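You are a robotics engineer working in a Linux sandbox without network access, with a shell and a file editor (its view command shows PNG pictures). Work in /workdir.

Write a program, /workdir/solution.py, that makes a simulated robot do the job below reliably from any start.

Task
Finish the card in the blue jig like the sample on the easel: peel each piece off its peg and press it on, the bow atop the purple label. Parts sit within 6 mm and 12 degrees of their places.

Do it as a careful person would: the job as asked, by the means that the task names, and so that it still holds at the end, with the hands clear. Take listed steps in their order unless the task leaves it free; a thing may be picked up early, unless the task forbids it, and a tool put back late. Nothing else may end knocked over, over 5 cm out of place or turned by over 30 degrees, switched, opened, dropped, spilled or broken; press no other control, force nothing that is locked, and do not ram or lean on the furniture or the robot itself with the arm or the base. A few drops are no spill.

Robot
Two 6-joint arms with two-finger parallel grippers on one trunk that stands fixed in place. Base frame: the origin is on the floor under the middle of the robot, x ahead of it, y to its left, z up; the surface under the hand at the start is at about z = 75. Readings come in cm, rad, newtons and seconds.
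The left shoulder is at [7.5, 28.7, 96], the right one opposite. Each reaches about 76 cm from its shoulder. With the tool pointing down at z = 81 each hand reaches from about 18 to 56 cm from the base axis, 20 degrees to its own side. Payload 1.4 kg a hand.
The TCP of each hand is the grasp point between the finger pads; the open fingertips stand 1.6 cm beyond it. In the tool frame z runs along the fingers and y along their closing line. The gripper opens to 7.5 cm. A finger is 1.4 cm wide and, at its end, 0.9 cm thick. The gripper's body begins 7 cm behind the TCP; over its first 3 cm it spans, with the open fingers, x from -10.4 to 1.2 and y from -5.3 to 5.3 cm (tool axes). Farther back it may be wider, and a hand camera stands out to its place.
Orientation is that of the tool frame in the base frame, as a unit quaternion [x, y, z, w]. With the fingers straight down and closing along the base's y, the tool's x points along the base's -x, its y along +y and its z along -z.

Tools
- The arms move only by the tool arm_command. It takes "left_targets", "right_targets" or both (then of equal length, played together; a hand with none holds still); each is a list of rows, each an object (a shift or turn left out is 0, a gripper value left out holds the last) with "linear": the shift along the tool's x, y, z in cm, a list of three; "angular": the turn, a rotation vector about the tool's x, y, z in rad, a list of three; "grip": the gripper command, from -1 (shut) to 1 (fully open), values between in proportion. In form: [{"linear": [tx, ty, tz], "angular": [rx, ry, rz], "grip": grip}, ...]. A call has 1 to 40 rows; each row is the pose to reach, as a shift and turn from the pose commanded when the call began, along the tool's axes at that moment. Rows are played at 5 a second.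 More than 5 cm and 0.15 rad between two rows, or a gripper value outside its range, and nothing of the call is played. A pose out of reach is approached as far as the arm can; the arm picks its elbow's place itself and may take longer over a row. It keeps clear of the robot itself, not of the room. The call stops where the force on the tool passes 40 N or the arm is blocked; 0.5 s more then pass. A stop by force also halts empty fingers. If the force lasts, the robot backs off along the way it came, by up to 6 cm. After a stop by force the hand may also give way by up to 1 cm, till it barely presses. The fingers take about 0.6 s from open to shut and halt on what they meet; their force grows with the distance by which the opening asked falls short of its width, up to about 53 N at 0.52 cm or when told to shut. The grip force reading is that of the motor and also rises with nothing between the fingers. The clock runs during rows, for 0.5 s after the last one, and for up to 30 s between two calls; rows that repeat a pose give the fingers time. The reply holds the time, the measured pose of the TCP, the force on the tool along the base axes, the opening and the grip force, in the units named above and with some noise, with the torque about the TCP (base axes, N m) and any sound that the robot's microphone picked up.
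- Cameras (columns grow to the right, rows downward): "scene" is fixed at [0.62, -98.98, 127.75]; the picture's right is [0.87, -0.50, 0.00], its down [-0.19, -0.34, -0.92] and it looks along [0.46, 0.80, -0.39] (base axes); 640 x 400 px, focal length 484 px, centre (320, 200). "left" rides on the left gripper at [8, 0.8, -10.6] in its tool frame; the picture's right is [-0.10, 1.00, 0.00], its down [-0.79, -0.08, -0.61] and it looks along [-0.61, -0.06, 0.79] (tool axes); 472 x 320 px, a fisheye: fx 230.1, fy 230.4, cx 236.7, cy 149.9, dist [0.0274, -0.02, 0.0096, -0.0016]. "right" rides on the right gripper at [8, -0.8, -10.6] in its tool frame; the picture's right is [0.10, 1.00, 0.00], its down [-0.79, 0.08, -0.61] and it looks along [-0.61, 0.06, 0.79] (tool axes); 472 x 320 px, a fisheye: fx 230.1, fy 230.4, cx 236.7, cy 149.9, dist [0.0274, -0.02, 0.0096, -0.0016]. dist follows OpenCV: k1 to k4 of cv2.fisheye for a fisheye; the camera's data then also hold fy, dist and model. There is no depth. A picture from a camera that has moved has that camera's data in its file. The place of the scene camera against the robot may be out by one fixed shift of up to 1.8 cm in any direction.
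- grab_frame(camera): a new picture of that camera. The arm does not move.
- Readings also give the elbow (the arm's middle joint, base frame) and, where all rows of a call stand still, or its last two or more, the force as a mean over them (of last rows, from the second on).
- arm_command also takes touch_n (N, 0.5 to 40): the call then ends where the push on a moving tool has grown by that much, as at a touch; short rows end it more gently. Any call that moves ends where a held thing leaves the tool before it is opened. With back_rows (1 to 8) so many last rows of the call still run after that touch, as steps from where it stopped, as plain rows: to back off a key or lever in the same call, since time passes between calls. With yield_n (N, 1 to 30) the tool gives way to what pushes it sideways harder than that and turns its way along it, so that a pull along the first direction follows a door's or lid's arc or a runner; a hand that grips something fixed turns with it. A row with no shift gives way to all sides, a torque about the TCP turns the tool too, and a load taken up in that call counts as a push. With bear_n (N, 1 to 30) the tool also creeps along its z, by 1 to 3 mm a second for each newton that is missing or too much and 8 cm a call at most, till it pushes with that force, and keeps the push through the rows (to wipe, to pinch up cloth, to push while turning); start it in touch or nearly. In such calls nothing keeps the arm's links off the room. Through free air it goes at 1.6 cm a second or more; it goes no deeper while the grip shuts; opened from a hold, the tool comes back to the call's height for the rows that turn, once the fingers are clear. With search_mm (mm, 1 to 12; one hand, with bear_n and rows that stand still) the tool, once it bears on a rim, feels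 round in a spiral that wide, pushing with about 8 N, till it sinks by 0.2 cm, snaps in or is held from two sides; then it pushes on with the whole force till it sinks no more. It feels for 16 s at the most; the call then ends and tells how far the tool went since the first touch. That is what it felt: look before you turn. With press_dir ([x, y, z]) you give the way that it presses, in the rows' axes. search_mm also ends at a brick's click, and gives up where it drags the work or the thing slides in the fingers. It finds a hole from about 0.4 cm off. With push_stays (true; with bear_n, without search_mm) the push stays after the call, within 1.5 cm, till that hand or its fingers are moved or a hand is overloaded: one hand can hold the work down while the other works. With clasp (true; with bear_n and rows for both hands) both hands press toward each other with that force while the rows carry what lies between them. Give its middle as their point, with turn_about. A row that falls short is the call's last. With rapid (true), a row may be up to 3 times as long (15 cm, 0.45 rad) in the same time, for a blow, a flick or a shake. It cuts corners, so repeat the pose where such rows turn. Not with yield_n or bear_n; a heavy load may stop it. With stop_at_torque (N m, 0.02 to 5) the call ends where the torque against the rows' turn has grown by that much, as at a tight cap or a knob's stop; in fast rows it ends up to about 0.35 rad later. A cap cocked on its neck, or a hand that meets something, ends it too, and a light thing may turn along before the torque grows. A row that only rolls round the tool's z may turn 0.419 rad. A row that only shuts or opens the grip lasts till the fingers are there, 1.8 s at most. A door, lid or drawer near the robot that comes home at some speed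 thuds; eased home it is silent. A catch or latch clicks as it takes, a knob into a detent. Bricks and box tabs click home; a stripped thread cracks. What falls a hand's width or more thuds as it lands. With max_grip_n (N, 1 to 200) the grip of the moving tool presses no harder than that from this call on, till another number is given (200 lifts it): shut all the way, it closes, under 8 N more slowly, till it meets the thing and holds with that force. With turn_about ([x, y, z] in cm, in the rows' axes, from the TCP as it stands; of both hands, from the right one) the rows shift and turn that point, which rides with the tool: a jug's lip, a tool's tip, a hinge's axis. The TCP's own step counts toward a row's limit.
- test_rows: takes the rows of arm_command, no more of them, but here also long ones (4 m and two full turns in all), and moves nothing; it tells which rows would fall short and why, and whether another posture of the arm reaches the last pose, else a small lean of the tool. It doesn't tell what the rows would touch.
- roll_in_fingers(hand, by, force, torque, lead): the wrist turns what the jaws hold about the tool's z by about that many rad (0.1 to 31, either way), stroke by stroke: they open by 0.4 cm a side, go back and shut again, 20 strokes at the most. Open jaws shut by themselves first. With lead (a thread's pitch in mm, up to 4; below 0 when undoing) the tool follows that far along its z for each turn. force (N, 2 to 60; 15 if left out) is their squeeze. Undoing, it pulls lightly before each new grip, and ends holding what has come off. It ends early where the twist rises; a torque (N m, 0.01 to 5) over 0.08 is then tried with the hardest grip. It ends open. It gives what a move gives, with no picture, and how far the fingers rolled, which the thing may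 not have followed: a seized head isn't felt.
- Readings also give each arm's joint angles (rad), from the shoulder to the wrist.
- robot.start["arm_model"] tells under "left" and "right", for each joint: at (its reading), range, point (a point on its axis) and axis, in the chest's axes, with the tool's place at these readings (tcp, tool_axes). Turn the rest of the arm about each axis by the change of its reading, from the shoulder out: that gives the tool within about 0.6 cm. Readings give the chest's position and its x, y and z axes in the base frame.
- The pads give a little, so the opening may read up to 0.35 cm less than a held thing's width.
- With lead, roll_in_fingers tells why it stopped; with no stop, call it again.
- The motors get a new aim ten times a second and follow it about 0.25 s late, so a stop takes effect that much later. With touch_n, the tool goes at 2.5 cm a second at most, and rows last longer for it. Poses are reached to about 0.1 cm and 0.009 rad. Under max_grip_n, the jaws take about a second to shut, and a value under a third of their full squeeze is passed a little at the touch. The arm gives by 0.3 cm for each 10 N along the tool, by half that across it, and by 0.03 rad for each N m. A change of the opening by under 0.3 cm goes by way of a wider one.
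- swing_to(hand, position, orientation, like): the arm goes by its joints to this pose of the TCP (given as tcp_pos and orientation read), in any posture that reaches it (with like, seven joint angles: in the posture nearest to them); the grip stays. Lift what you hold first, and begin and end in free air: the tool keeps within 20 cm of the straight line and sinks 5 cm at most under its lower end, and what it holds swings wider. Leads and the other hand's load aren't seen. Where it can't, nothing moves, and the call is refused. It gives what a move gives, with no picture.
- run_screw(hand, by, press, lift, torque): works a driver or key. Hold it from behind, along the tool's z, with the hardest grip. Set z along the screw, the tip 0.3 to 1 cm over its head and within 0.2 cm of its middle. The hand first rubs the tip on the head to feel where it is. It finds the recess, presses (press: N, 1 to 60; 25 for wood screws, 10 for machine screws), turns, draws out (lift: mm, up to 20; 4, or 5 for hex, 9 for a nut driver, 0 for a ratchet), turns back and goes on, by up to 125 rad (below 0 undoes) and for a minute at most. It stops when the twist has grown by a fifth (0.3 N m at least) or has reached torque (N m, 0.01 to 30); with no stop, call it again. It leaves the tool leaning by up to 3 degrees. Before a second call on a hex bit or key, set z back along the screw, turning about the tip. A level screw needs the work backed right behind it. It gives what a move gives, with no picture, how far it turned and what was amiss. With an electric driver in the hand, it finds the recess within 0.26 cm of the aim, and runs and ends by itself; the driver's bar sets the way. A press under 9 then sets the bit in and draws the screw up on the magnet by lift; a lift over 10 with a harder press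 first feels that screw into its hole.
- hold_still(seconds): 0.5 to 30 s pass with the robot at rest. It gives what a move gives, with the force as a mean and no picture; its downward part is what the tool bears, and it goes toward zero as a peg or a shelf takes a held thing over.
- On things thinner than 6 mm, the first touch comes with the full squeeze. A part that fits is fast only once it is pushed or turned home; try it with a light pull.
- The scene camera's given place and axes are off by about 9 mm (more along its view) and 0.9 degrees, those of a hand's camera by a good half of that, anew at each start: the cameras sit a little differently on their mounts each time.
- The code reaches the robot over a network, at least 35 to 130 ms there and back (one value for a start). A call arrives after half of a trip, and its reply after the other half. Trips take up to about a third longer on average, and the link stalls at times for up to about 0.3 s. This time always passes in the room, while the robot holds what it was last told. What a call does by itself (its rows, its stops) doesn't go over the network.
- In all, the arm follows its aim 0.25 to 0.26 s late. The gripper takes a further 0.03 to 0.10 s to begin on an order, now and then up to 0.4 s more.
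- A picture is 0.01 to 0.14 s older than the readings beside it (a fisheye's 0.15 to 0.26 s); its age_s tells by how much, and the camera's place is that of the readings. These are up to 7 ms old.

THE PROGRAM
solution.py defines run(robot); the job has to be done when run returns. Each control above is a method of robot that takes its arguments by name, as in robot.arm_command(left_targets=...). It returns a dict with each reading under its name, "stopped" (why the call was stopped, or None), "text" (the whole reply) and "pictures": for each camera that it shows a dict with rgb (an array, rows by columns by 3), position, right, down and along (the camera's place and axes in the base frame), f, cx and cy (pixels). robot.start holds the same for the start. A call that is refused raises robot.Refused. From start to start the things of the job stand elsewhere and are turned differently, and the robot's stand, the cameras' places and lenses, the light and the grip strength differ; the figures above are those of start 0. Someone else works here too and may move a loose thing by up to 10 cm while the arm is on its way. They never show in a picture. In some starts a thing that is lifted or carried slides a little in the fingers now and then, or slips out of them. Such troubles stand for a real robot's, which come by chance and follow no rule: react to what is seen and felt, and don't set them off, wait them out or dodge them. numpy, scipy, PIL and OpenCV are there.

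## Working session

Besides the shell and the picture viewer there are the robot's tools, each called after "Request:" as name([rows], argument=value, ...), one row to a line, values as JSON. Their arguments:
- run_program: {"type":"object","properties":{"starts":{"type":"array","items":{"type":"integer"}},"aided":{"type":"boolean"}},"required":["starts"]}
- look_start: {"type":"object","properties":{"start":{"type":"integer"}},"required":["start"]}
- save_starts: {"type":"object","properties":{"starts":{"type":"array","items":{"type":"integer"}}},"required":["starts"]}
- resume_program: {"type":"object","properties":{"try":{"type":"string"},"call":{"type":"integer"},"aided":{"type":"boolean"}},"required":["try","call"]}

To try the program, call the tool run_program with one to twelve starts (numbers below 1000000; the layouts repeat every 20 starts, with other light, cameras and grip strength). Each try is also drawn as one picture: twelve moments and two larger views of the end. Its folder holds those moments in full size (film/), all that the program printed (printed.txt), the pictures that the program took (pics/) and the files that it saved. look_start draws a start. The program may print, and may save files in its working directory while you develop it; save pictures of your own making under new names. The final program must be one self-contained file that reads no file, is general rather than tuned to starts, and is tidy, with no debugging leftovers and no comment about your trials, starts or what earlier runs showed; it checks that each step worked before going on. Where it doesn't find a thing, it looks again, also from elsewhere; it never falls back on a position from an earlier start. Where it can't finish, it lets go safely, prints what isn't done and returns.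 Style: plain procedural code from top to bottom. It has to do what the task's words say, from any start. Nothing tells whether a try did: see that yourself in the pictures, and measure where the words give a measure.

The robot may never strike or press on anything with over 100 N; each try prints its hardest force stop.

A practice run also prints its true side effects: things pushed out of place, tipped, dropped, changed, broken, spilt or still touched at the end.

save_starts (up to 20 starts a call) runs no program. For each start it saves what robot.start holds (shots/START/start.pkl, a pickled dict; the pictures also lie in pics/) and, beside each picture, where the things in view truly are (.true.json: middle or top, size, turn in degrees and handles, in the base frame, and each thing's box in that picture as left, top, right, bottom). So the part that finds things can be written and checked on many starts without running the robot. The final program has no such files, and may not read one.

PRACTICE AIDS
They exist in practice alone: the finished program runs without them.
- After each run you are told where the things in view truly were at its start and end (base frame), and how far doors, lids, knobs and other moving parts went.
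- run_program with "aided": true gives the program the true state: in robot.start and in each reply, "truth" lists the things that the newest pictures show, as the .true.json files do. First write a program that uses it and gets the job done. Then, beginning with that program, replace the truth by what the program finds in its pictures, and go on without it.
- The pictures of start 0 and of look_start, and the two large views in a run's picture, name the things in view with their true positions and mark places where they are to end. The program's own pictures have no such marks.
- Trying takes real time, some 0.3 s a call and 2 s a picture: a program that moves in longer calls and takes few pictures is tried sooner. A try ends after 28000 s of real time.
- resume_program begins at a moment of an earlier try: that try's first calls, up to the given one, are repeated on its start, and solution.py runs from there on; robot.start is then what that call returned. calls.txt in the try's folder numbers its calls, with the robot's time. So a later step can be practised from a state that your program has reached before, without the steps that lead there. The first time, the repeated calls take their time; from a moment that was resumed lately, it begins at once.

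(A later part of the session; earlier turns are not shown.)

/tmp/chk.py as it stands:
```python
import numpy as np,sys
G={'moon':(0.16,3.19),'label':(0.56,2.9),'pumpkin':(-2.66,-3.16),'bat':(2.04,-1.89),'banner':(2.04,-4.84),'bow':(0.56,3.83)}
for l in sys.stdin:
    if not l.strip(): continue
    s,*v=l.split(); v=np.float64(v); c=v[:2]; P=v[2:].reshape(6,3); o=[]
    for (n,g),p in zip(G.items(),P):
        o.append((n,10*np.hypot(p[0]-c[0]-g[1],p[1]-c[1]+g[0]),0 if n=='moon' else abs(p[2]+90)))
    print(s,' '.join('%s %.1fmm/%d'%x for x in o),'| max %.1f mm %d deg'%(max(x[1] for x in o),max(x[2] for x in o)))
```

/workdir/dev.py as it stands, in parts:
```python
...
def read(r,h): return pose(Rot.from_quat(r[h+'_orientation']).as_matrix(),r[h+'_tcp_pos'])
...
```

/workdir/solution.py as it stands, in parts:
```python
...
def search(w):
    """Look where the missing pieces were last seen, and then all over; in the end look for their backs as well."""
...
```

Request:
run_program(starts=[500,501,502,503,504,505,506,507,508,509])

```text
start 500: the program ran to its end; ended at 844 s after 423 calls; force stops 0; side effects: none; picture: runs/086_start500/film.png
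truly, at the start (base frame, cm): moon sticker middle [34.2, -12.7, 75.8], turned -134.0 degrees; round label sticker middle [37.0, 6.2, 75.2], turned -177.0 degrees; pumpkin sticker middle [23.4, -18.6, 75.2], turned -50.0 degrees; bat sticker middle [25.8, -5.7, 75.8], turned 173.0 degrees; banner sticker middle [28.9, 10.4, 76.0], turned -11.0 degrees; ribbon bow middle [40.5, -3.1, 75.4], turned 134.0 degrees; glue stick cap middle [45.0, 14.5, 82.8], turned 90.0 degrees; bare black card middle [26.5, 16.0, 75.7], turned -90.0 degrees; glue stick middle [45.0, 14.5, 79.0], turned 90.0 degrees; punch lever middle [52.8, -3.5, 80.4], turned to -0.0 degrees (shut 0.0, open 17.0); sample easel middle [39.2, 34.0, 82.5], turned -76.0 degrees; circle punch middle [53.0, -3.5, 77.3], turned 90.0 degrees; tablet middle [56.5, -32.4, 75.8], turned 90.0 degrees; purple card strip middle [57.0, 5.5, 75.0], turned 93.0 degrees; burnisher middle [63.0, -17.1, 75.2], turned 90.0 degrees; button dish middle [65.5, -6.0, 76.2], turned 90.0 degrees
truly, at the end (base frame, cm): moon sticker middle [29.8, 15.9, 76.0], turned 6.0 degrees; round label sticker middle [29.5, 15.4, 76.4], turned -90.0 degrees; pumpkin sticker middle [23.3, 18.6, 76.0], turned -90.0 degrees; bat sticker middle [24.4, 14.0, 76.0], turned -90.0 degrees; banner sticker middle [21.7, 13.9, 76.0], turned -89.0 degrees; ribbon bow middle [30.3, 15.5, 77.0], turned -89.0 degrees; sample easel middle [39.2, 34.0, 82.5], turned -76.0 degrees; glue stick cap middle [45.0, 14.5, 82.8], turned 90.0 degrees; bare black card middle [26.5, 16.0, 75.7], turned -90.0 degrees; glue stick middle [45.0, 14.5, 79.0], turned 90.0 degrees; tablet middle [56.5, -32.4, 75.8], turned 90.0 degrees; bare acrylic block middle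 [59.9, -52.1, 75.9], turned 130.0 degrees; press crank middle [71.0, 35.9, 88.2], turned to 0.0 degrees (shut 0.0, open 1440.0); burnisher middle [63.0, -17.1, 75.2], turned 90.0 degrees; punch lever middle [52.8, -3.5, 80.4], turned to -0.0 degrees (shut 0.0, open 17.0); embossing press middle [71.0, 26.0, 83.4], turned 90.0 degrees
truly, parts that move: punch lever turns from 0 (shut) to 17 (open) degrees: -0 at the start, -0 to -0 on the way, -0 at the end; press crank turns from 0 (shut) to 1440 (open) degrees: 0 at the start, 0 to 0 on the way, 0 at the end; steel roller turns from -10 (shut) to 1100 (open) degrees: 0 at the start, 0 to 0 on the way, 0 at the end; tablet power key slides from 0 (shut) to 2 (open) mm: -0 at the start, -0 to -0 on the way, -0 at the end
All six pieces are pressed on in their places.

start 501: the program ran to its end; ended at 951 s after 493 calls; force stops 0; side effects: none; picture: runs/086_start501/film.png
truly, at the start (base frame, cm): moon sticker middle [24.1, 7.1, 75.9], turned 30.0 degrees; round label sticker middle [21.0, -0.7, 75.2], turned -123.0 degrees; pumpkin sticker middle [33.6, -19.8, 75.2], turned 93.0 degrees; bat sticker middle [22.1, -8.0, 75.6], turned 9.0 degrees; banner sticker middle [44.7, -1.6, 75.2], turned 118.0 degrees; ribbon bow middle [24.7, -18.1, 75.4], turned 125.0 degrees; bare black card middle [31.5, 16.0, 75.7], turned -90.0 degrees; glue stick cap middle [50.0, 14.5, 82.8], turned 90.0 degrees; sample easel middle [33.3, 32.9, 82.5], turned -80.0 degrees; glue stick middle [50.0, 14.5, 79.0], turned 90.0 degrees; punch lever middle [57.8, -3.5, 80.4], turned to -0.0 degrees (shut 0.0, open 17.0); circle punch middle [58.0, -3.5, 77.3], turned 90.0 degrees; purple card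 strip middle [62.0, 5.5, 75.0], turned 93.0 degrees; tablet middle [61.5, -32.4, 75.8], turned 90.0 degrees
truly, at the end (base frame, cm): moon sticker middle [34.7, 15.8, 76.0], turned -50.0 degrees; round label sticker middle [34.4, 15.4, 76.4], turned -91.0 degrees; pumpkin sticker middle [28.2, 18.7, 76.0], turned -89.0 degrees; bat sticker middle [29.4, 14.0, 76.0], turned -90.0 degrees; banner sticker middle [26.5, 14.0, 76.0], turned -89.0 degrees; ribbon bow middle [35.3, 15.4, 77.0], turned -90.0 degrees; sample easel middle [33.3, 32.9, 82.5], turned -80.0 degrees; bare black card middle [31.5, 16.0, 75.7], turned -90.0 degrees; glue stick cap middle [50.0, 14.5, 82.8], turned 90.0 degrees; glue stick middle [50.0, 14.5, 79.0], turned 90.0 degrees; tablet middle [61.5, -32.4, 75.8], turned 90.0 degrees; bare acrylic block middle [64.9, -52.1, 75.9], turned 130.0 degrees
truly, parts that move: punch lever turns from 0 (shut) to 17 (open) degrees: -0 at the start, -0 to -0 on the way, -0 at the end; press crank turns from 0 (shut) to 1440 (open) degrees: 0 at the start, 0 to 0 on the way, 0 at the end; steel roller turns from -10 (shut) to 1100 (open) degrees: 0 at the start, 0 to 0 on the way, 0 at the end; tablet power key slides from 0 (shut) to 2 (open) mm: -0 at the start, -0 to -0 on the way, -0 at the end
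All six pieces are pressed on in their places.

start 502: the program ran to its end; ended at 870 s after 430 calls; force stops 0; side effects: none; picture: runs/086_start502/film.png
truly, at the start (base frame, cm): moon sticker middle [44.8, 19.1, 76.0], turned -88.0 degrees; round label sticker middle [27.9, -3.0, 75.7], turned -57.0 degrees; pumpkin sticker middle [37.4, -1.1, 75.8], turned 16.0 degrees; bat sticker middle [30.5, 16.1, 75.7], turned -144.0 degrees; banner sticker middle [28.0, -9.6, 75.2], turned -170.0 degrees; ribbon bow middle [29.7, 10.5, 76.0], turned 22.0 degrees; bare black card middle [36.5, 26.0, 75.7], turned -90.0 degrees; sample easel middle [42.4, 41.5, 82.5], turned -91.0 degrees; glue stick cap middle [55.0, 24.5, 82.8], turned 90.0 degrees; glue stick middle [55.0, 24.5, 79.0], turned 90.0 degrees; punch lever middle [62.8, 6.5, 80.4], turned to -0.0 degrees (shut 0.0, open 17.0); circle punch middle [63.0, 6.5, 77.3], turned 90.0 degrees
truly, at the end (base frame, cm): moon sticker middle [39.8, 25.9, 76.0], turned 33.0 degrees; round label sticker middle [39.5, 25.4, 76.4], turned -90.0 degrees; pumpkin sticker middle [33.3, 28.7, 76.0], turned -89.0 degrees; bat sticker middle [34.5, 24.0, 76.0], turned -92.0 degrees; banner sticker middle [31.5, 24.0, 76.0], turned -90.0 degrees; ribbon bow middle [40.2, 25.4, 77.0], turned -88.0 degrees; sample easel middle [42.4, 41.5, 82.5], turned -91.0 degrees; bare black card middle [36.5, 26.0, 75.7], turned -90.0 degrees; glue stick cap middle [55.0, 24.5, 82.8], turned 90.0 degrees; glue stick middle [55.0, 24.5, 79.0], turned 90.0 degrees; bare acrylic block middle [69.9, -42.1, 75.9], turned 130.0 degrees; tablet middle [66.5, -22.4, 75.8], turned 90.0 degrees
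truly, parts that move: punch lever turns from 0 (shut) to 17 (open) degrees: -0 at the start, -0 to -0 on the way, -0 at the end; press crank turns from 0 (shut) to 1440 (open) degrees: 0 at the start, 0 to 0 on the way, 0 at the end; steel roller turns from -10 (shut) to 1100 (open) degrees: 0 at the start, 0 to 0 on the way, 0 at the end; tablet power key slides from 0 (shut) to 2 (open) mm: -0 at the start, -0 to -0 on the way, -0 at the end
All six pieces are pressed on in their places.

start 503: the program ran to its end; ended at 1069 s after 543 calls; force stops 0; side effects: none; picture: runs/086_start503/film.png
truly, at the start (base frame, cm): moon sticker middle [40.6, -5.9, 75.6], turned -56.0 degrees; round label sticker middle [24.4, 11.3, 76.0], turned 75.0 degrees; pumpkin sticker middle [24.1, -17.7, 75.6], turned -131.0 degrees; bat sticker middle [37.4, 8.5, 75.9], turned 73.0 degrees; banner sticker middle [30.9, -3.8, 75.8], turned 137.0 degrees; ribbon bow middle [28.6, 5.3, 76.0], turned -42.0 degrees; bare black card middle [31.5, 16.0, 75.7], turned -90.0 degrees; glue stick cap middle [50.0, 14.5, 82.8], turned 90.0 degrees; punch lever middle [57.8, -3.5, 80.4], turned to -0.0 degrees (shut 0.0, open 17.0); glue stick middle [50.0, 14.5, 79.0], turned 90.0 degrees; circle punch middle [58.0, -3.5, 77.3], turned 90.0 degrees; sample easel middle [30.8, 34.3, 82.5], turned -71.0 degrees; tablet middle [61.5, -32.4, 75.8], turned 90.0 degrees; burnisher middle [68.0, -17.1, 75.2], turned 90.0 degrees; purple card strip middle [62.0, 5.5, 75.0], turned 93.0 degrees; button dish middle [70.5, -6.0, 76.2], turned 90.0 degrees
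truly, at the end (base frame, cm): moon sticker middle [35.0, 15.9, 76.0], turned 90.0 degrees; round label sticker middle [34.5, 15.4, 76.4], turned -91.0 degrees; pumpkin sticker middle [28.3, 18.6, 76.0], turned -89.0 degrees; bat sticker middle [29.6, 14.0, 76.0], turned -91.0 degrees; banner sticker middle [26.6, 13.9, 76.0], turned -90.0 degrees; ribbon bow middle [35.3, 15.3, 77.0], turned -92.0 degrees; sample easel middle [30.8, 34.3, 82.5], turned -71.0 degrees; bare black card middle [31.5, 16.0, 75.7], turned -90.0 degrees; glue stick cap middle [50.0, 14.5, 82.8], turned 90.0 degrees; glue stick middle [50.0, 14.5, 79.0], turned 90.0 degrees; tablet middle [61.5, -32.4, 75.8], turned 90.0 degrees; bare acrylic block middle [64.9, -52.1, 75.9], turned 130.0 degrees
truly, parts that move: punch lever turns from 0 (shut) to 17 (open) degrees: -0 at the start, -0 to -0 on the way, -0 at the end; press crank turns from 0 (shut) to 1440 (open) degrees: 0 at the start, 0 to 0 on the way, 0 at the end; tablet power key slides from 0 (shut) to 2 (open) mm: -0 at the start, -0 to -0 on the way, -0 at the end
All six pieces are pressed on in their places.

start 504: the program ran to its end; ended at 936 s after 452 calls; force stops 0; side effects: none; picture: runs/086_start504/film.png
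truly, at the start (base frame, cm): moon sticker middle [37.4, 6.5, 75.9], turned 126.0 degrees; round label sticker middle [23.3, -19.9, 75.2], turned -171.0 degrees; pumpkin sticker middle [40.8, -13.3, 75.6], turned 159.0 degrees; bat sticker middle [38.8, -0.7, 75.8], turned 179.0 degrees; banner sticker middle [22.5, 1.1, 75.5], turned -102.0 degrees; ribbon bow middle [25.7, -10.4, 76.0], turned 62.0 degrees; bare black card middle [31.5, 16.0, 75.7], turned -90.0 degrees; glue stick cap middle [50.0, 14.5, 82.8], turned 90.0 degrees; glue stick middle [50.0, 14.5, 79.0], turned 90.0 degrees; sample easel middle [32.4, 36.1, 82.5], turned -98.0 degrees; punch lever middle [57.8, -3.5, 80.4], turned to -0.0 degrees (shut 0.0, open 17.0); circle punch middle [58.0, -3.5, 77.3], turned 90.0 degrees; purple card strip middle [62.0, 5.5, 75.0], turned 93.0 degrees; tablet middle [61.5, -32.4, 75.8], turned 90.0 degrees; bare acrylic block middle [64.9, -52.1, 75.9], turned 130.0 degrees
truly, at the end (base frame, cm): moon sticker middle [34.8, 15.8, 76.0], turned -173.0 degrees; round label sticker middle [34.3, 15.5, 76.4], turned -90.0 degrees; pumpkin sticker middle [28.3, 18.7, 76.0], turned -89.0 degrees; bat sticker middle [29.6, 14.0, 76.0], turned -91.0 degrees; banner sticker middle [26.4, 14.0, 76.0], turned -90.0 degrees; ribbon bow middle [35.3, 15.5, 77.0], turned -90.0 degrees; sample easel middle [32.4, 36.1, 82.5], turned -98.0 degrees; bare black card middle [31.5, 16.0, 75.7], turned -90.0 degrees; glue stick cap middle [50.0, 14.5, 82.8], turned 90.0 degrees; glue stick middle [50.0, 14.5, 79.0], turned 90.0 degrees; tablet middle [61.5, -32.4, 75.8], turned 90.0 degrees; bare acrylic block middle [64.9, -52.1, 75.9], turned 130.0 degrees
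truly, parts that move: punch lever turns from 0 (shut) to 17 (open) degrees: -0 at the start, -0 to -0 on the way, -0 at the end; press crank turns from 0 (shut) to 1440 (open) degrees: 0 at the start, 0 to 0 on the way, 0 at the end; tablet power key slides from 0 (shut) to 2 (open) mm: -0 at the start, -0 to -0 on the way, -0 at the end; steel roller turns from -10 (shut) to 1100 (open) degrees: 0 at the start, 0 to 0 on the way, 0 at the end
All six pieces are pressed on in their places.

start 505: the program ran to its end; ended at 874 s after 429 calls; force stops 0; side effects: none; picture: runs/086_start505/film.png
truly, at the start (base frame, cm): moon sticker middle [52.3, -9.3, 75.5], turned 25.0 degrees; round label sticker middle [42.3, -13.5, 75.8], turned -176.0 degrees; pumpkin sticker middle [54.7, -23.3, 75.2], turned 123.0 degrees; bat sticker middle [32.0, -21.6, 75.5], turned -97.0 degrees; banner sticker middle [41.8, 1.5, 76.0], turned -34.0 degrees; ribbon bow middle [44.3, -26.2, 76.0], turned 74.0 degrees; bare black card middle [41.5, 6.0, 75.7], turned -90.0 degrees; sample easel middle [51.3, 23.9, 82.5], turned -124.0 degrees; glue stick cap middle [60.0, 4.5, 82.8], turned 90.0 degrees; glue stick middle [60.0, 4.5, 79.0], turned 90.0 degrees; punch lever middle [67.8, -13.5, 80.4], turned to -0.0 degrees (shut 0.0, open 17.0); circle punch middle [68.0, -13.5, 77.3], turned 90.0 degrees
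truly, at the end (base frame, cm): moon sticker middle [44.7, 5.7, 76.0], turned 85.0 degrees; round label sticker middle [44.6, 5.4, 76.4], turned -90.0 degrees; pumpkin sticker middle [38.3, 8.5, 76.0], turned -90.0 degrees; bat sticker middle [39.3, 4.1, 76.0], turned -89.0 degrees; banner sticker middle [36.6, 3.8, 76.0], turned -91.0 degrees; ribbon bow middle [45.2, 5.5, 77.0], turned -91.0 degrees; sample easel middle [51.3, 23.9, 82.5], turned -124.0 degrees; bare black card middle [41.5, 6.0, 75.7], turned -90.0 degrees; tablet power key middle [68.0, -28.7, 75.8], slid to -0.0 (shut 0.0, open 0.2)
truly, parts that move: punch lever turns from 0 (shut) to 17 (open) degrees: -0 at the start, -0 to -0 on the way, -0 at the end; press crank turns from 0 (shut) to 1440 (open) degrees: 0 at the start, 0 to 0 on the way, 0 at the end; steel roller turns from -10 (shut) to 1100 (open) degrees: 0 at the start, 0 to 0 on the way, 0 at the end; tablet power key slides from 0 (shut) to 2 (open) mm: -0 at the start, -0 to -0 on the way, -0 at the end
All six pieces are pressed on in their places.

start 506: the program ran to its end; ended at 879 s after 431 calls; force stops 0; side effects: none; picture: runs/086_start506/film.png
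truly, at the start (base frame, cm): moon sticker middle [45.1, -6.4, 75.2], turned 82.0 degrees; round label sticker middle [43.4, -25.0, 75.2], turned 114.0 degrees; pumpkin sticker middle [27.9, -28.1, 75.6], turned -13.0 degrees; bat sticker middle [21.6, -1.7, 75.7], turned -152.0 degrees; banner sticker middle [35.7, -5.9, 75.8], turned -171.0 degrees; ribbon bow middle [30.8, -15.9, 76.0], turned -66.0 degrees; bare black card middle [31.5, 6.0, 75.7], turned -90.0 degrees; sample easel middle [28.6, 25.0, 82.5], turned -93.0 degrees; glue stick cap middle [50.0, 4.5, 82.8], turned 90.0 degrees; glue stick middle [50.0, 4.5, 79.0], turned 90.0 degrees; punch lever middle [57.8, -13.5, 80.4], turned to -0.0 degrees (shut 0.0, open 17.0); circle punch middle [58.0, -13.5, 77.3], turned 90.0 degrees; tablet middle [61.5, -42.4, 75.8], turned 90.0 degrees; burnisher middle [68.0, -27.1, 75.2], turned 90.0 degrees; purple card strip middle [62.0, -4.5, 75.0], turned 93.0 degrees
truly, at the end (base frame, cm): moon sticker middle [34.7, 5.7, 76.0], turned -14.0 degrees; round label sticker middle [34.3, 5.5, 76.4], turned -89.0 degrees; pumpkin sticker middle [28.4, 8.5, 76.0], turned -89.0 degrees; bat sticker middle [29.7, 4.0, 76.0], turned -90.0 degrees; banner sticker middle [26.8, 3.9, 76.0], turned -90.0 degrees; ribbon bow middle [35.1, 5.3, 77.0], turned -85.0 degrees; sample easel middle [28.6, 25.0, 82.5], turned -93.0 degrees; tablet middle [61.5, -42.4, 75.8], turned 90.0 degrees; bare black card middle [31.5, 6.0, 75.7], turned -90.0 degrees; punch lever middle [57.8, -13.5, 80.4], turned to -0.0 degrees (shut 0.0, open 17.0); circle punch middle [58.0, -13.5, 77.3], turned 90.0 degrees; glue stick cap middle [50.0, 4.5, 82.8], turned 90.0 degrees; glue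 stick middle [50.0, 4.5, 79.0], turned 90.0 degrees; burnisher middle [68.0, -27.1, 75.2], turned 90.0 degrees
truly, parts that move: punch lever turns from 0 (shut) to 17 (open) degrees: -0 at the start, -0 to -0 on the way, -0 at the end; press crank turns from 0 (shut) to 1440 (open) degrees: 0 at the start, 0 to 0 on the way, 0 at the end; tablet power key slides from 0 (shut) to 2 (open) mm: -0 at the start, -0 to -0 on the way, -0 at the end; steel roller turns from -10 (shut) to 1100 (open) degrees: 0 at the start, 0 to 0 on the way, 0 at the end
All six pieces are pressed on in their places.

start 507: the program ran to its end; ended at 1037 s after 502 calls; force stops 0; side effects: none; picture: runs/086_start507/film.png
truly, at the start (base frame, cm): moon sticker middle [35.4, 13.8, 76.0], turned 125.0 degrees; round label sticker middle [41.7, -9.6, 75.2], turned 98.0 degrees; pumpkin sticker middle [41.4, -1.9, 75.6], turned 136.0 degrees; bat sticker middle [30.8, 4.3, 75.8], turned -152.0 degrees; banner sticker middle [24.2, 12.3, 75.5], turned 156.0 degrees; ribbon bow middle [21.9, 5.7, 75.4], turned 45.0 degrees; sample easel middle [32.1, 36.7, 82.5], turned -92.0 degrees; bare black card middle [31.5, 21.0, 75.7], turned -90.0 degrees; glue stick cap middle [50.0, 19.5, 82.8], turned 90.0 degrees; glue stick middle [50.0, 19.5, 79.0], turned 90.0 degrees; tablet middle [61.5, -27.4, 75.8], turned 90.0 degrees; purple card strip middle [62.0, 10.5, 75.0], turned 93.0 degrees; punch lever middle [57.8, 1.5, 80.4], turned to -0.0 degrees (shut 0.0, open 17.0); bare acrylic block middle [64.9, -47.1, 75.9], turned 130.0 degrees; circle punch middle [58.0, 1.5, 77.3], turned 90.0 degrees; press crank middle [76.0, 40.9, 88.2], turned to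 0.0 degrees (shut 0.0, open 1440.0)
truly, at the end (base frame, cm): moon sticker middle [34.7, 20.9, 76.0], turned -156.0 degrees; round label sticker middle [34.4, 20.5, 76.4], turned -90.0 degrees; pumpkin sticker middle [28.4, 23.7, 76.0], turned -89.0 degrees; bat sticker middle [29.5, 19.0, 76.0], turned -91.0 degrees; banner sticker middle [26.4, 19.0, 76.0], turned -90.0 degrees; ribbon bow middle [35.3, 20.5, 77.0], turned -89.0 degrees; sample easel middle [32.1, 36.7, 82.5], turned -92.0 degrees; bare black card middle [31.4, 21.0, 75.7], turned -90.0 degrees; glue stick cap middle [50.0, 19.5, 82.8], turned 90.0 degrees; glue stick middle [50.0, 19.5, 79.0], turned 90.0 degrees; tablet middle [61.5, -27.4, 75.8], turned 90.0 degrees; bare acrylic block middle [64.9, -47.1, 75.9], turned 130.0 degrees
truly, parts that move: punch lever turns from 0 (shut) to 17 (open) degrees: -0 at the start, -0 to -0 on the way, -0 at the end; press crank turns from 0 (shut) to 1440 (open) degrees: 0 at the start, 0 to 0 on the way, 0 at the end; steel roller turns from -10 (shut) to 1100 (open) degrees: 0 at the start, 0 to 0 on the way, 0 at the end; tablet power key slides from 0 (shut) to 2 (open) mm: -0 at the start, -0 to -0 on the way, -0 at the end
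All six pieces are pressed on in their places.

start 508: the program ran to its end; ended at 1055 s after 502 calls; force stops 0; side effects: none; picture: runs/086_start508/film.png
truly, at the start (base frame, cm): moon sticker middle [44.1, -12.1, 75.7], turned 85.0 degrees; round label sticker middle [37.8, -0.7, 75.6], turned -111.0 degrees; pumpkin sticker middle [56.8, -11.7, 75.5], turned -89.0 degrees; bat sticker middle [48.9, 12.6, 75.9], turned -129.0 degrees; banner sticker middle [59.3, 3.4, 75.2], turned 63.0 degrees; ribbon bow middle [48.1, 6.2, 76.0], turned -36.0 degrees; bare black card middle [46.5, 21.0, 75.7], turned -90.0 degrees; sample easel middle [45.8, 40.1, 82.5], turned -92.0 degrees; glue stick cap middle [65.0, 19.5, 82.8], turned 90.0 degrees; glue stick middle [65.0, 19.5, 79.0], turned 90.0 degrees
truly, at the end (base frame, cm): moon sticker middle [49.5, 21.0, 76.0], turned 129.0 degrees; round label sticker middle [49.4, 20.4, 76.4], turned -91.0 degrees; pumpkin sticker middle [43.3, 23.6, 76.0], turned -91.0 degrees; bat sticker middle [44.5, 18.8, 76.0], turned -90.0 degrees; banner sticker middle [41.7, 19.0, 76.0], turned -89.0 degrees; ribbon bow middle [50.3, 20.4, 77.0], turned -91.0 degrees; sample easel middle [45.8, 40.1, 82.5], turned -92.0 degrees; bare black card middle [46.5, 21.0, 75.7], turned -90.0 degrees; glue stick cap middle [65.0, 19.5, 82.8], turned 90.0 degrees; glue stick middle [65.0, 19.5, 79.0], turned 90.0 degrees
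truly, parts that move: punch lever turns from 0 (shut) to 17 (open) degrees: -0 at the start, -0 to -0 on the way, -0 at the end; press crank turns from 0 (shut) to 1440 (open) degrees: 0 at the start, 0 to 0 on the way, 0 at the end; steel roller turns from -10 (shut) to 1100 (open) degrees: 0 at the start, 0 to 0 on the way, 0 at the end; tablet power key slides from 0 (shut) to 2 (open) mm: -0 at the start, -0 to -0 on the way, -0 at the end
All six pieces are pressed on in their places.

start 509: the program ran to its end; ended at 804 s after 386 calls; force stops 0; side effects: none; picture: runs/086_start509/film.png
truly, at the start (base frame, cm): moon sticker middle [35.5, -3.3, 77.8], turned -90.0 degrees; round label sticker middle [42.2, -2.5, 75.2], turned -149.0 degrees; pumpkin sticker middle [43.5, -24.3, 75.2], turned -137.0 degrees; bat sticker middle [24.7, -20.6, 75.8], turned 133.0 degrees; banner sticker middle [24.2, -15.3, 75.8], turned -4.0 degrees; ribbon bow middle [42.7, -11.0, 75.4], turned 38.0 degrees; bare black card middle [31.5, 11.0, 75.7], turned -90.0 degrees; glue stick cap middle [50.0, 9.5, 82.8], turned 90.0 degrees; glue stick middle [50.0, 9.5, 79.0], turned 90.0 degrees; sample easel middle [42.6, 28.1, 82.5], turned -106.0 degrees; punch lever middle [57.8, -8.5, 80.4], turned to -0.0 degrees (shut 0.0, open 17.0); circle punch middle [58.0, -8.5, 77.3], turned 90.0 degrees; tablet middle [61.5, -37.4, 75.8], turned 90.0 degrees; purple card strip middle [62.0, 0.5, 75.0], turned 93.0 degrees
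truly, at the end (base frame, cm): moon sticker middle [34.7, 10.9, 76.0], turned -30.0 degrees; round label sticker middle [34.5, 10.4, 76.4], turned -90.0 degrees; pumpkin sticker middle [28.4, 13.9, 76.0], turned -91.0 degrees; bat sticker middle [29.5, 9.0, 76.0], turned -90.0 degrees; banner sticker middle [26.7, 9.0, 76.0], turned -90.0 degrees; ribbon bow middle [35.0, 10.5, 77.0], turned -90.0 degrees; sample easel middle [42.6, 28.1, 82.5], turned -106.0 degrees; bare black card middle [31.5, 11.0, 75.7], turned -90.0 degrees; glue stick cap middle [50.0, 9.5, 82.8], turned 90.0 degrees; tablet middle [61.5, -37.4, 75.8], turned 90.0 degrees; glue stick middle [50.0, 9.5, 79.0], turned 90.0 degrees; punch lever middle [57.8, -8.5, 80.4], turned to -0.0 degrees (shut 0.0, open 17.0); bare acrylic block middle [64.9, -57.1, 75.9], turned 130.0 degrees; circle punch middle [58.0, -8.5, 77.3], turned 90.0 degrees
truly, parts that move: punch lever turns from 0 (shut) to 17 (open) degrees: -0 at the start, -0 to -0 on the way, -0 at the end; steel roller turns from -10 (shut) to 1100 (open) degrees: 0 at the start, 0 to 0 on the way, 0 at the end; press crank turns from 0 (shut) to 1440 (open) degrees: 0 at the start, 0 to 0 on the way, 0 at the end; tablet power key slides from 0 (shut) to 2 (open) mm: -0 at the start, -0 to -0 on the way, -0 at the end
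All six pieces are pressed on in their places.
```

```bash
cd /workdir; python /tmp/chk.py <<'EOF'
500 26.5 16.0 29.8 15.9 6 29.5 15.4 -90 23.3 18.6 -90 24.4 14.0 -90 21.7 13.9 -89 30.3 15.5 -89
501 31.5 16.0 34.7 15.8 -50 34.4 15.4 -91 28.2 18.7 -89 29.4 14.0 -90 26.5 14.0 -89 35.3 15.4 -90
502 36.5 26.0 39.8 25.9 33 39.5 25.4 -90 33.3 28.7 -89 34.5 24.0 -92 31.5 24.0 -90 40.2 25.4 -88
503 31.5 16.0 35.0 15.9 90 34.5 15.4 -91 28.3 18.6 -89 29.6 14.0 -91 26.6 13.9 -90 35.3 15.3 -92
504 31.5 16.0 34.8 15.8 -173 34.3 15.5 -90 28.3 18.7 -89 29.6 14.0 -91 26.4 14.0 -90 35.3 15.5 -90
505 41.5 6.0 44.7 5.7 85 44.6 5.4 -90 38.3 8.5 -90 39.3 4.1 -89 36.6 3.8 -91 45.2 5.5 -91
506 31.5 6.0 34.7 5.7 -14 34.3 5.5 -89 28.4 8.5 -89 29.7 4.0 -90 26.8 3.9 -90 35.1 5.3 -85
507 31.4 21.0 34.7 20.9 -156 34.4 20.5 -90 28.4 23.7 -89 29.5 19.0 -91 26.4 19.0 -90 35.3 20.5 -89
508 46.5 21.0 49.5 21.0 129 49.4 20.4 -91 43.3 23.6 -91 44.5 18.8 -90 41.7 19.0 -89 50.3 20.4 -91
509 31.5 11.0 34.7 10.9 -30 34.5 10.4 -90 28.4 13.9 -91 29.5 9.0 -90 26.7 9.0 -90 35.0 10.5 -90
EOF
cmp solution.py final_085.py && echo same; grep -n "open(\|np.load\|pickle\|imwrite\|truth\|trial\|start [0-9]" solution.py; ls runs/086_start509; cat runs/086_start50*/printed.txt
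```

```text
500 moon 1.3mm/0 label 1.1mm/0 pumpkin 0.7mm/0 bat 2.1mm/0 banner 0.7mm/1 bow 0.7mm/1 | max 2.1 mm 1 deg
501 moon 0.4mm/0 label 0.4mm/1 pumpkin 1.5mm/1 bat 2.1mm/0 banner 1.6mm/1 bow 0.5mm/0 | max 2.1 mm 1 deg
502 moon 1.3mm/0 label 1.1mm/0 pumpkin 0.6mm/1 bat 1.2mm/2 banner 1.6mm/0 bow 1.4mm/2 | max 1.6 mm 2 deg
503 moon 3.2mm/0 label 1.1mm/1 pumpkin 0.7mm/1 bat 0.4mm/1 banner 0.8mm/0 bow 1.4mm/2 | max 3.2 mm 2 deg
504 moon 1.2mm/0 label 1.2mm/0 pumpkin 0.6mm/1 bat 0.4mm/1 banner 2.6mm/0 bow 0.7mm/0 | max 2.6 mm 1 deg
505 moon 1.4mm/0 label 2.0mm/0 pumpkin 1.6mm/0 bat 3.4mm/1 banner 1.7mm/1 bow 1.4mm/1 | max 3.4 mm 1 deg
506 moon 1.4mm/0 label 1.2mm/1 pumpkin 1.7mm/1 bat 1.0mm/0 banner 1.5mm/0 bow 2.7mm/5 | max 2.7 mm 5 deg
507 moon 1.3mm/0 label 1.2mm/0 pumpkin 1.6mm/1 bat 0.4mm/1 banner 1.6mm/0 bow 0.9mm/1 | max 1.6 mm 1 deg
508 moon 2.5mm/0 label 0.4mm/1 pumpkin 0.7mm/1 bat 1.9mm/0 banner 0.6mm/1 bow 0.5mm/1 | max 2.5 mm 1 deg
509 moon 0.6mm/0 label 1.1mm/0 pumpkin 2.5mm/1 bat 1.2mm/0 banner 0.6mm/0 bow 3.4mm/0 | max 3.4 mm 1 deg
same
1303:def retrial(piece, hand, poses):
1320:            cost += retrial(piece, hand, ways["pose"])
1357:        cost = ways["cost"] + effort(w, hand, ways["pose"]) + retrial(piece, hand, ways["pose"])
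1618:             + retrial(piece, hand, poses) + 2 * (hand not in w["at_work"]) for hand in HANDS}
calls.txt
film
film.png
pics
printed.txt
solution.py
All six pieces are pressed on in their places.
All six pieces are pressed on in their places.
All six pieces are pressed on in their places.
All six pieces are pressed on in their places.
All six pieces are pressed on in their places.
All six pieces are pressed on in their places.
All six pieces are pressed on in their places.
All six pieces are pressed on in their places.
All six pieces are pressed on in their places.
All six pieces are pressed on in their places.
```

View /workdir/runs/086_start509/film.png

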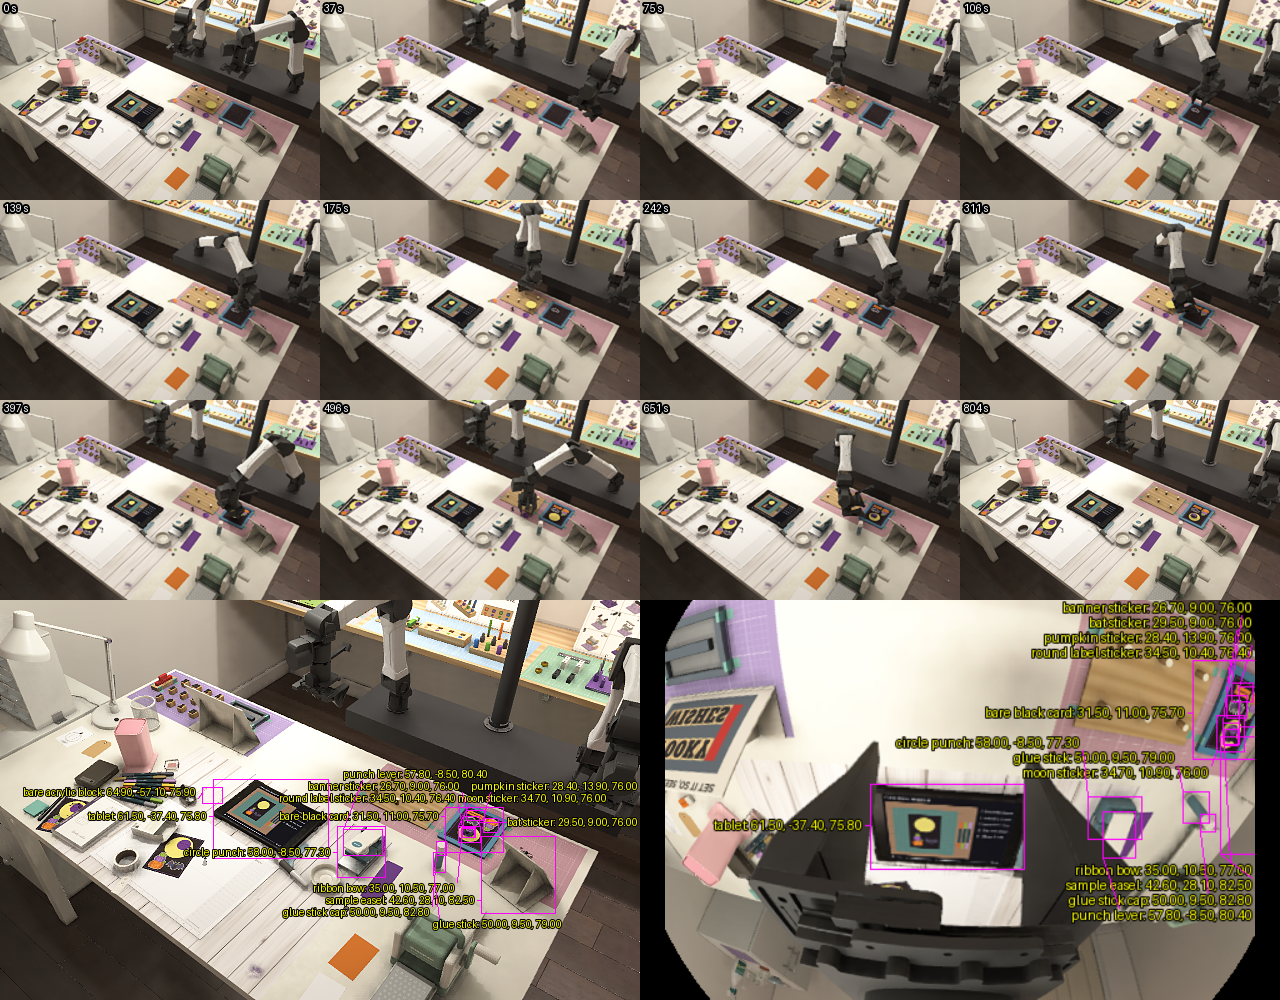

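```bash
cd /workdir; head -5 runs/086_start503/calls.txt | cut -c1-260; echo ...; cat runs/085_start5*/calls.txt runs/086_start5*/calls.txt | grep -io "stopped[^,;]*\|left the [a-z ]*\|thud[a-z]*\|slip[a-z]*" | sort | uniq -c | sort -rn | head -20; echo; cat runs/085_start5*/calls.txt runs/086_start5*/calls.txt | sed 's/[-0-9.]\+//g' | cut -c1-120 | sort | uniq -c | sort -rn | head -20
```

```text
1 1.9 s arm_command
2 2.9 s hold_still
3 3.0 s grab_frame
4 4.6 s arm_command
5 5.6 s hold_still
...

   6090   s arm_command
   1983   s hold_still
   1975   s grab_frame
```

```bash
cd /workdir; python - <<'EOF'
import ast,tokenize,io
s=open('solution.py').read()
t=ast.parse(s)
print(ast.get_docstring(t))
print([n.name for n in t.body if isinstance(n,ast.ClassDef)])
txt=[k.string for k in tokenize.generate_tokens(io.StringIO(s).readline) if k.type==tokenize.COMMENT]
txt+=[ast.get_docstring(n) or '' for n in ast.walk(t) if isinstance(n,ast.FunctionDef)]
import re
for x in txt:
    if re.search(r'\b(start|starts|trial|trials|run|runs|layout|debug|TODO|earlier|test|tuned)\b',x,re.I): print('>>',x)
names={n.name for n in t.body if isinstance(n,ast.FunctionDef)}
used={n.id for n in ast.walk(t) if isinstance(n,ast.Name)}
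print('unused',names-used)
EOF
grep -n "print(" solution.py; grep -n "^import\|^from" solution.py
```

```text
Finish the card in the blue jig: take each piece, lay it in its place and press it on.

The hand cameras find the station, the pieces and, from the station's edges, where the fingertips
really are. Each piece is measured, carried to its place, measured again and only then pressed on.

Lengths are in cm. The card's frame has its origin on the table under the middle of the card,
x to the card's right, y to its top and z up. All that is known of the world is kept in the dict w.
[]
>> Look at a point from the best viewpoint of either hand, well aside from earlier views. Gives the view or None.
unused {'run'}
1751:    print("Not done: " + ", ".join(left) if left else "All six pieces are pressed on in their places.")
9:from itertools import product
11:import cv2
12:import numpy as np
13:from numpy.linalg import inv
14:from scipy.ndimage import map_coordinates, maximum_filter1d
15:from scipy.optimize import least_squares
16:from scipy.spatial.transform import Rotation
17:from scipy.special import ndtr
```

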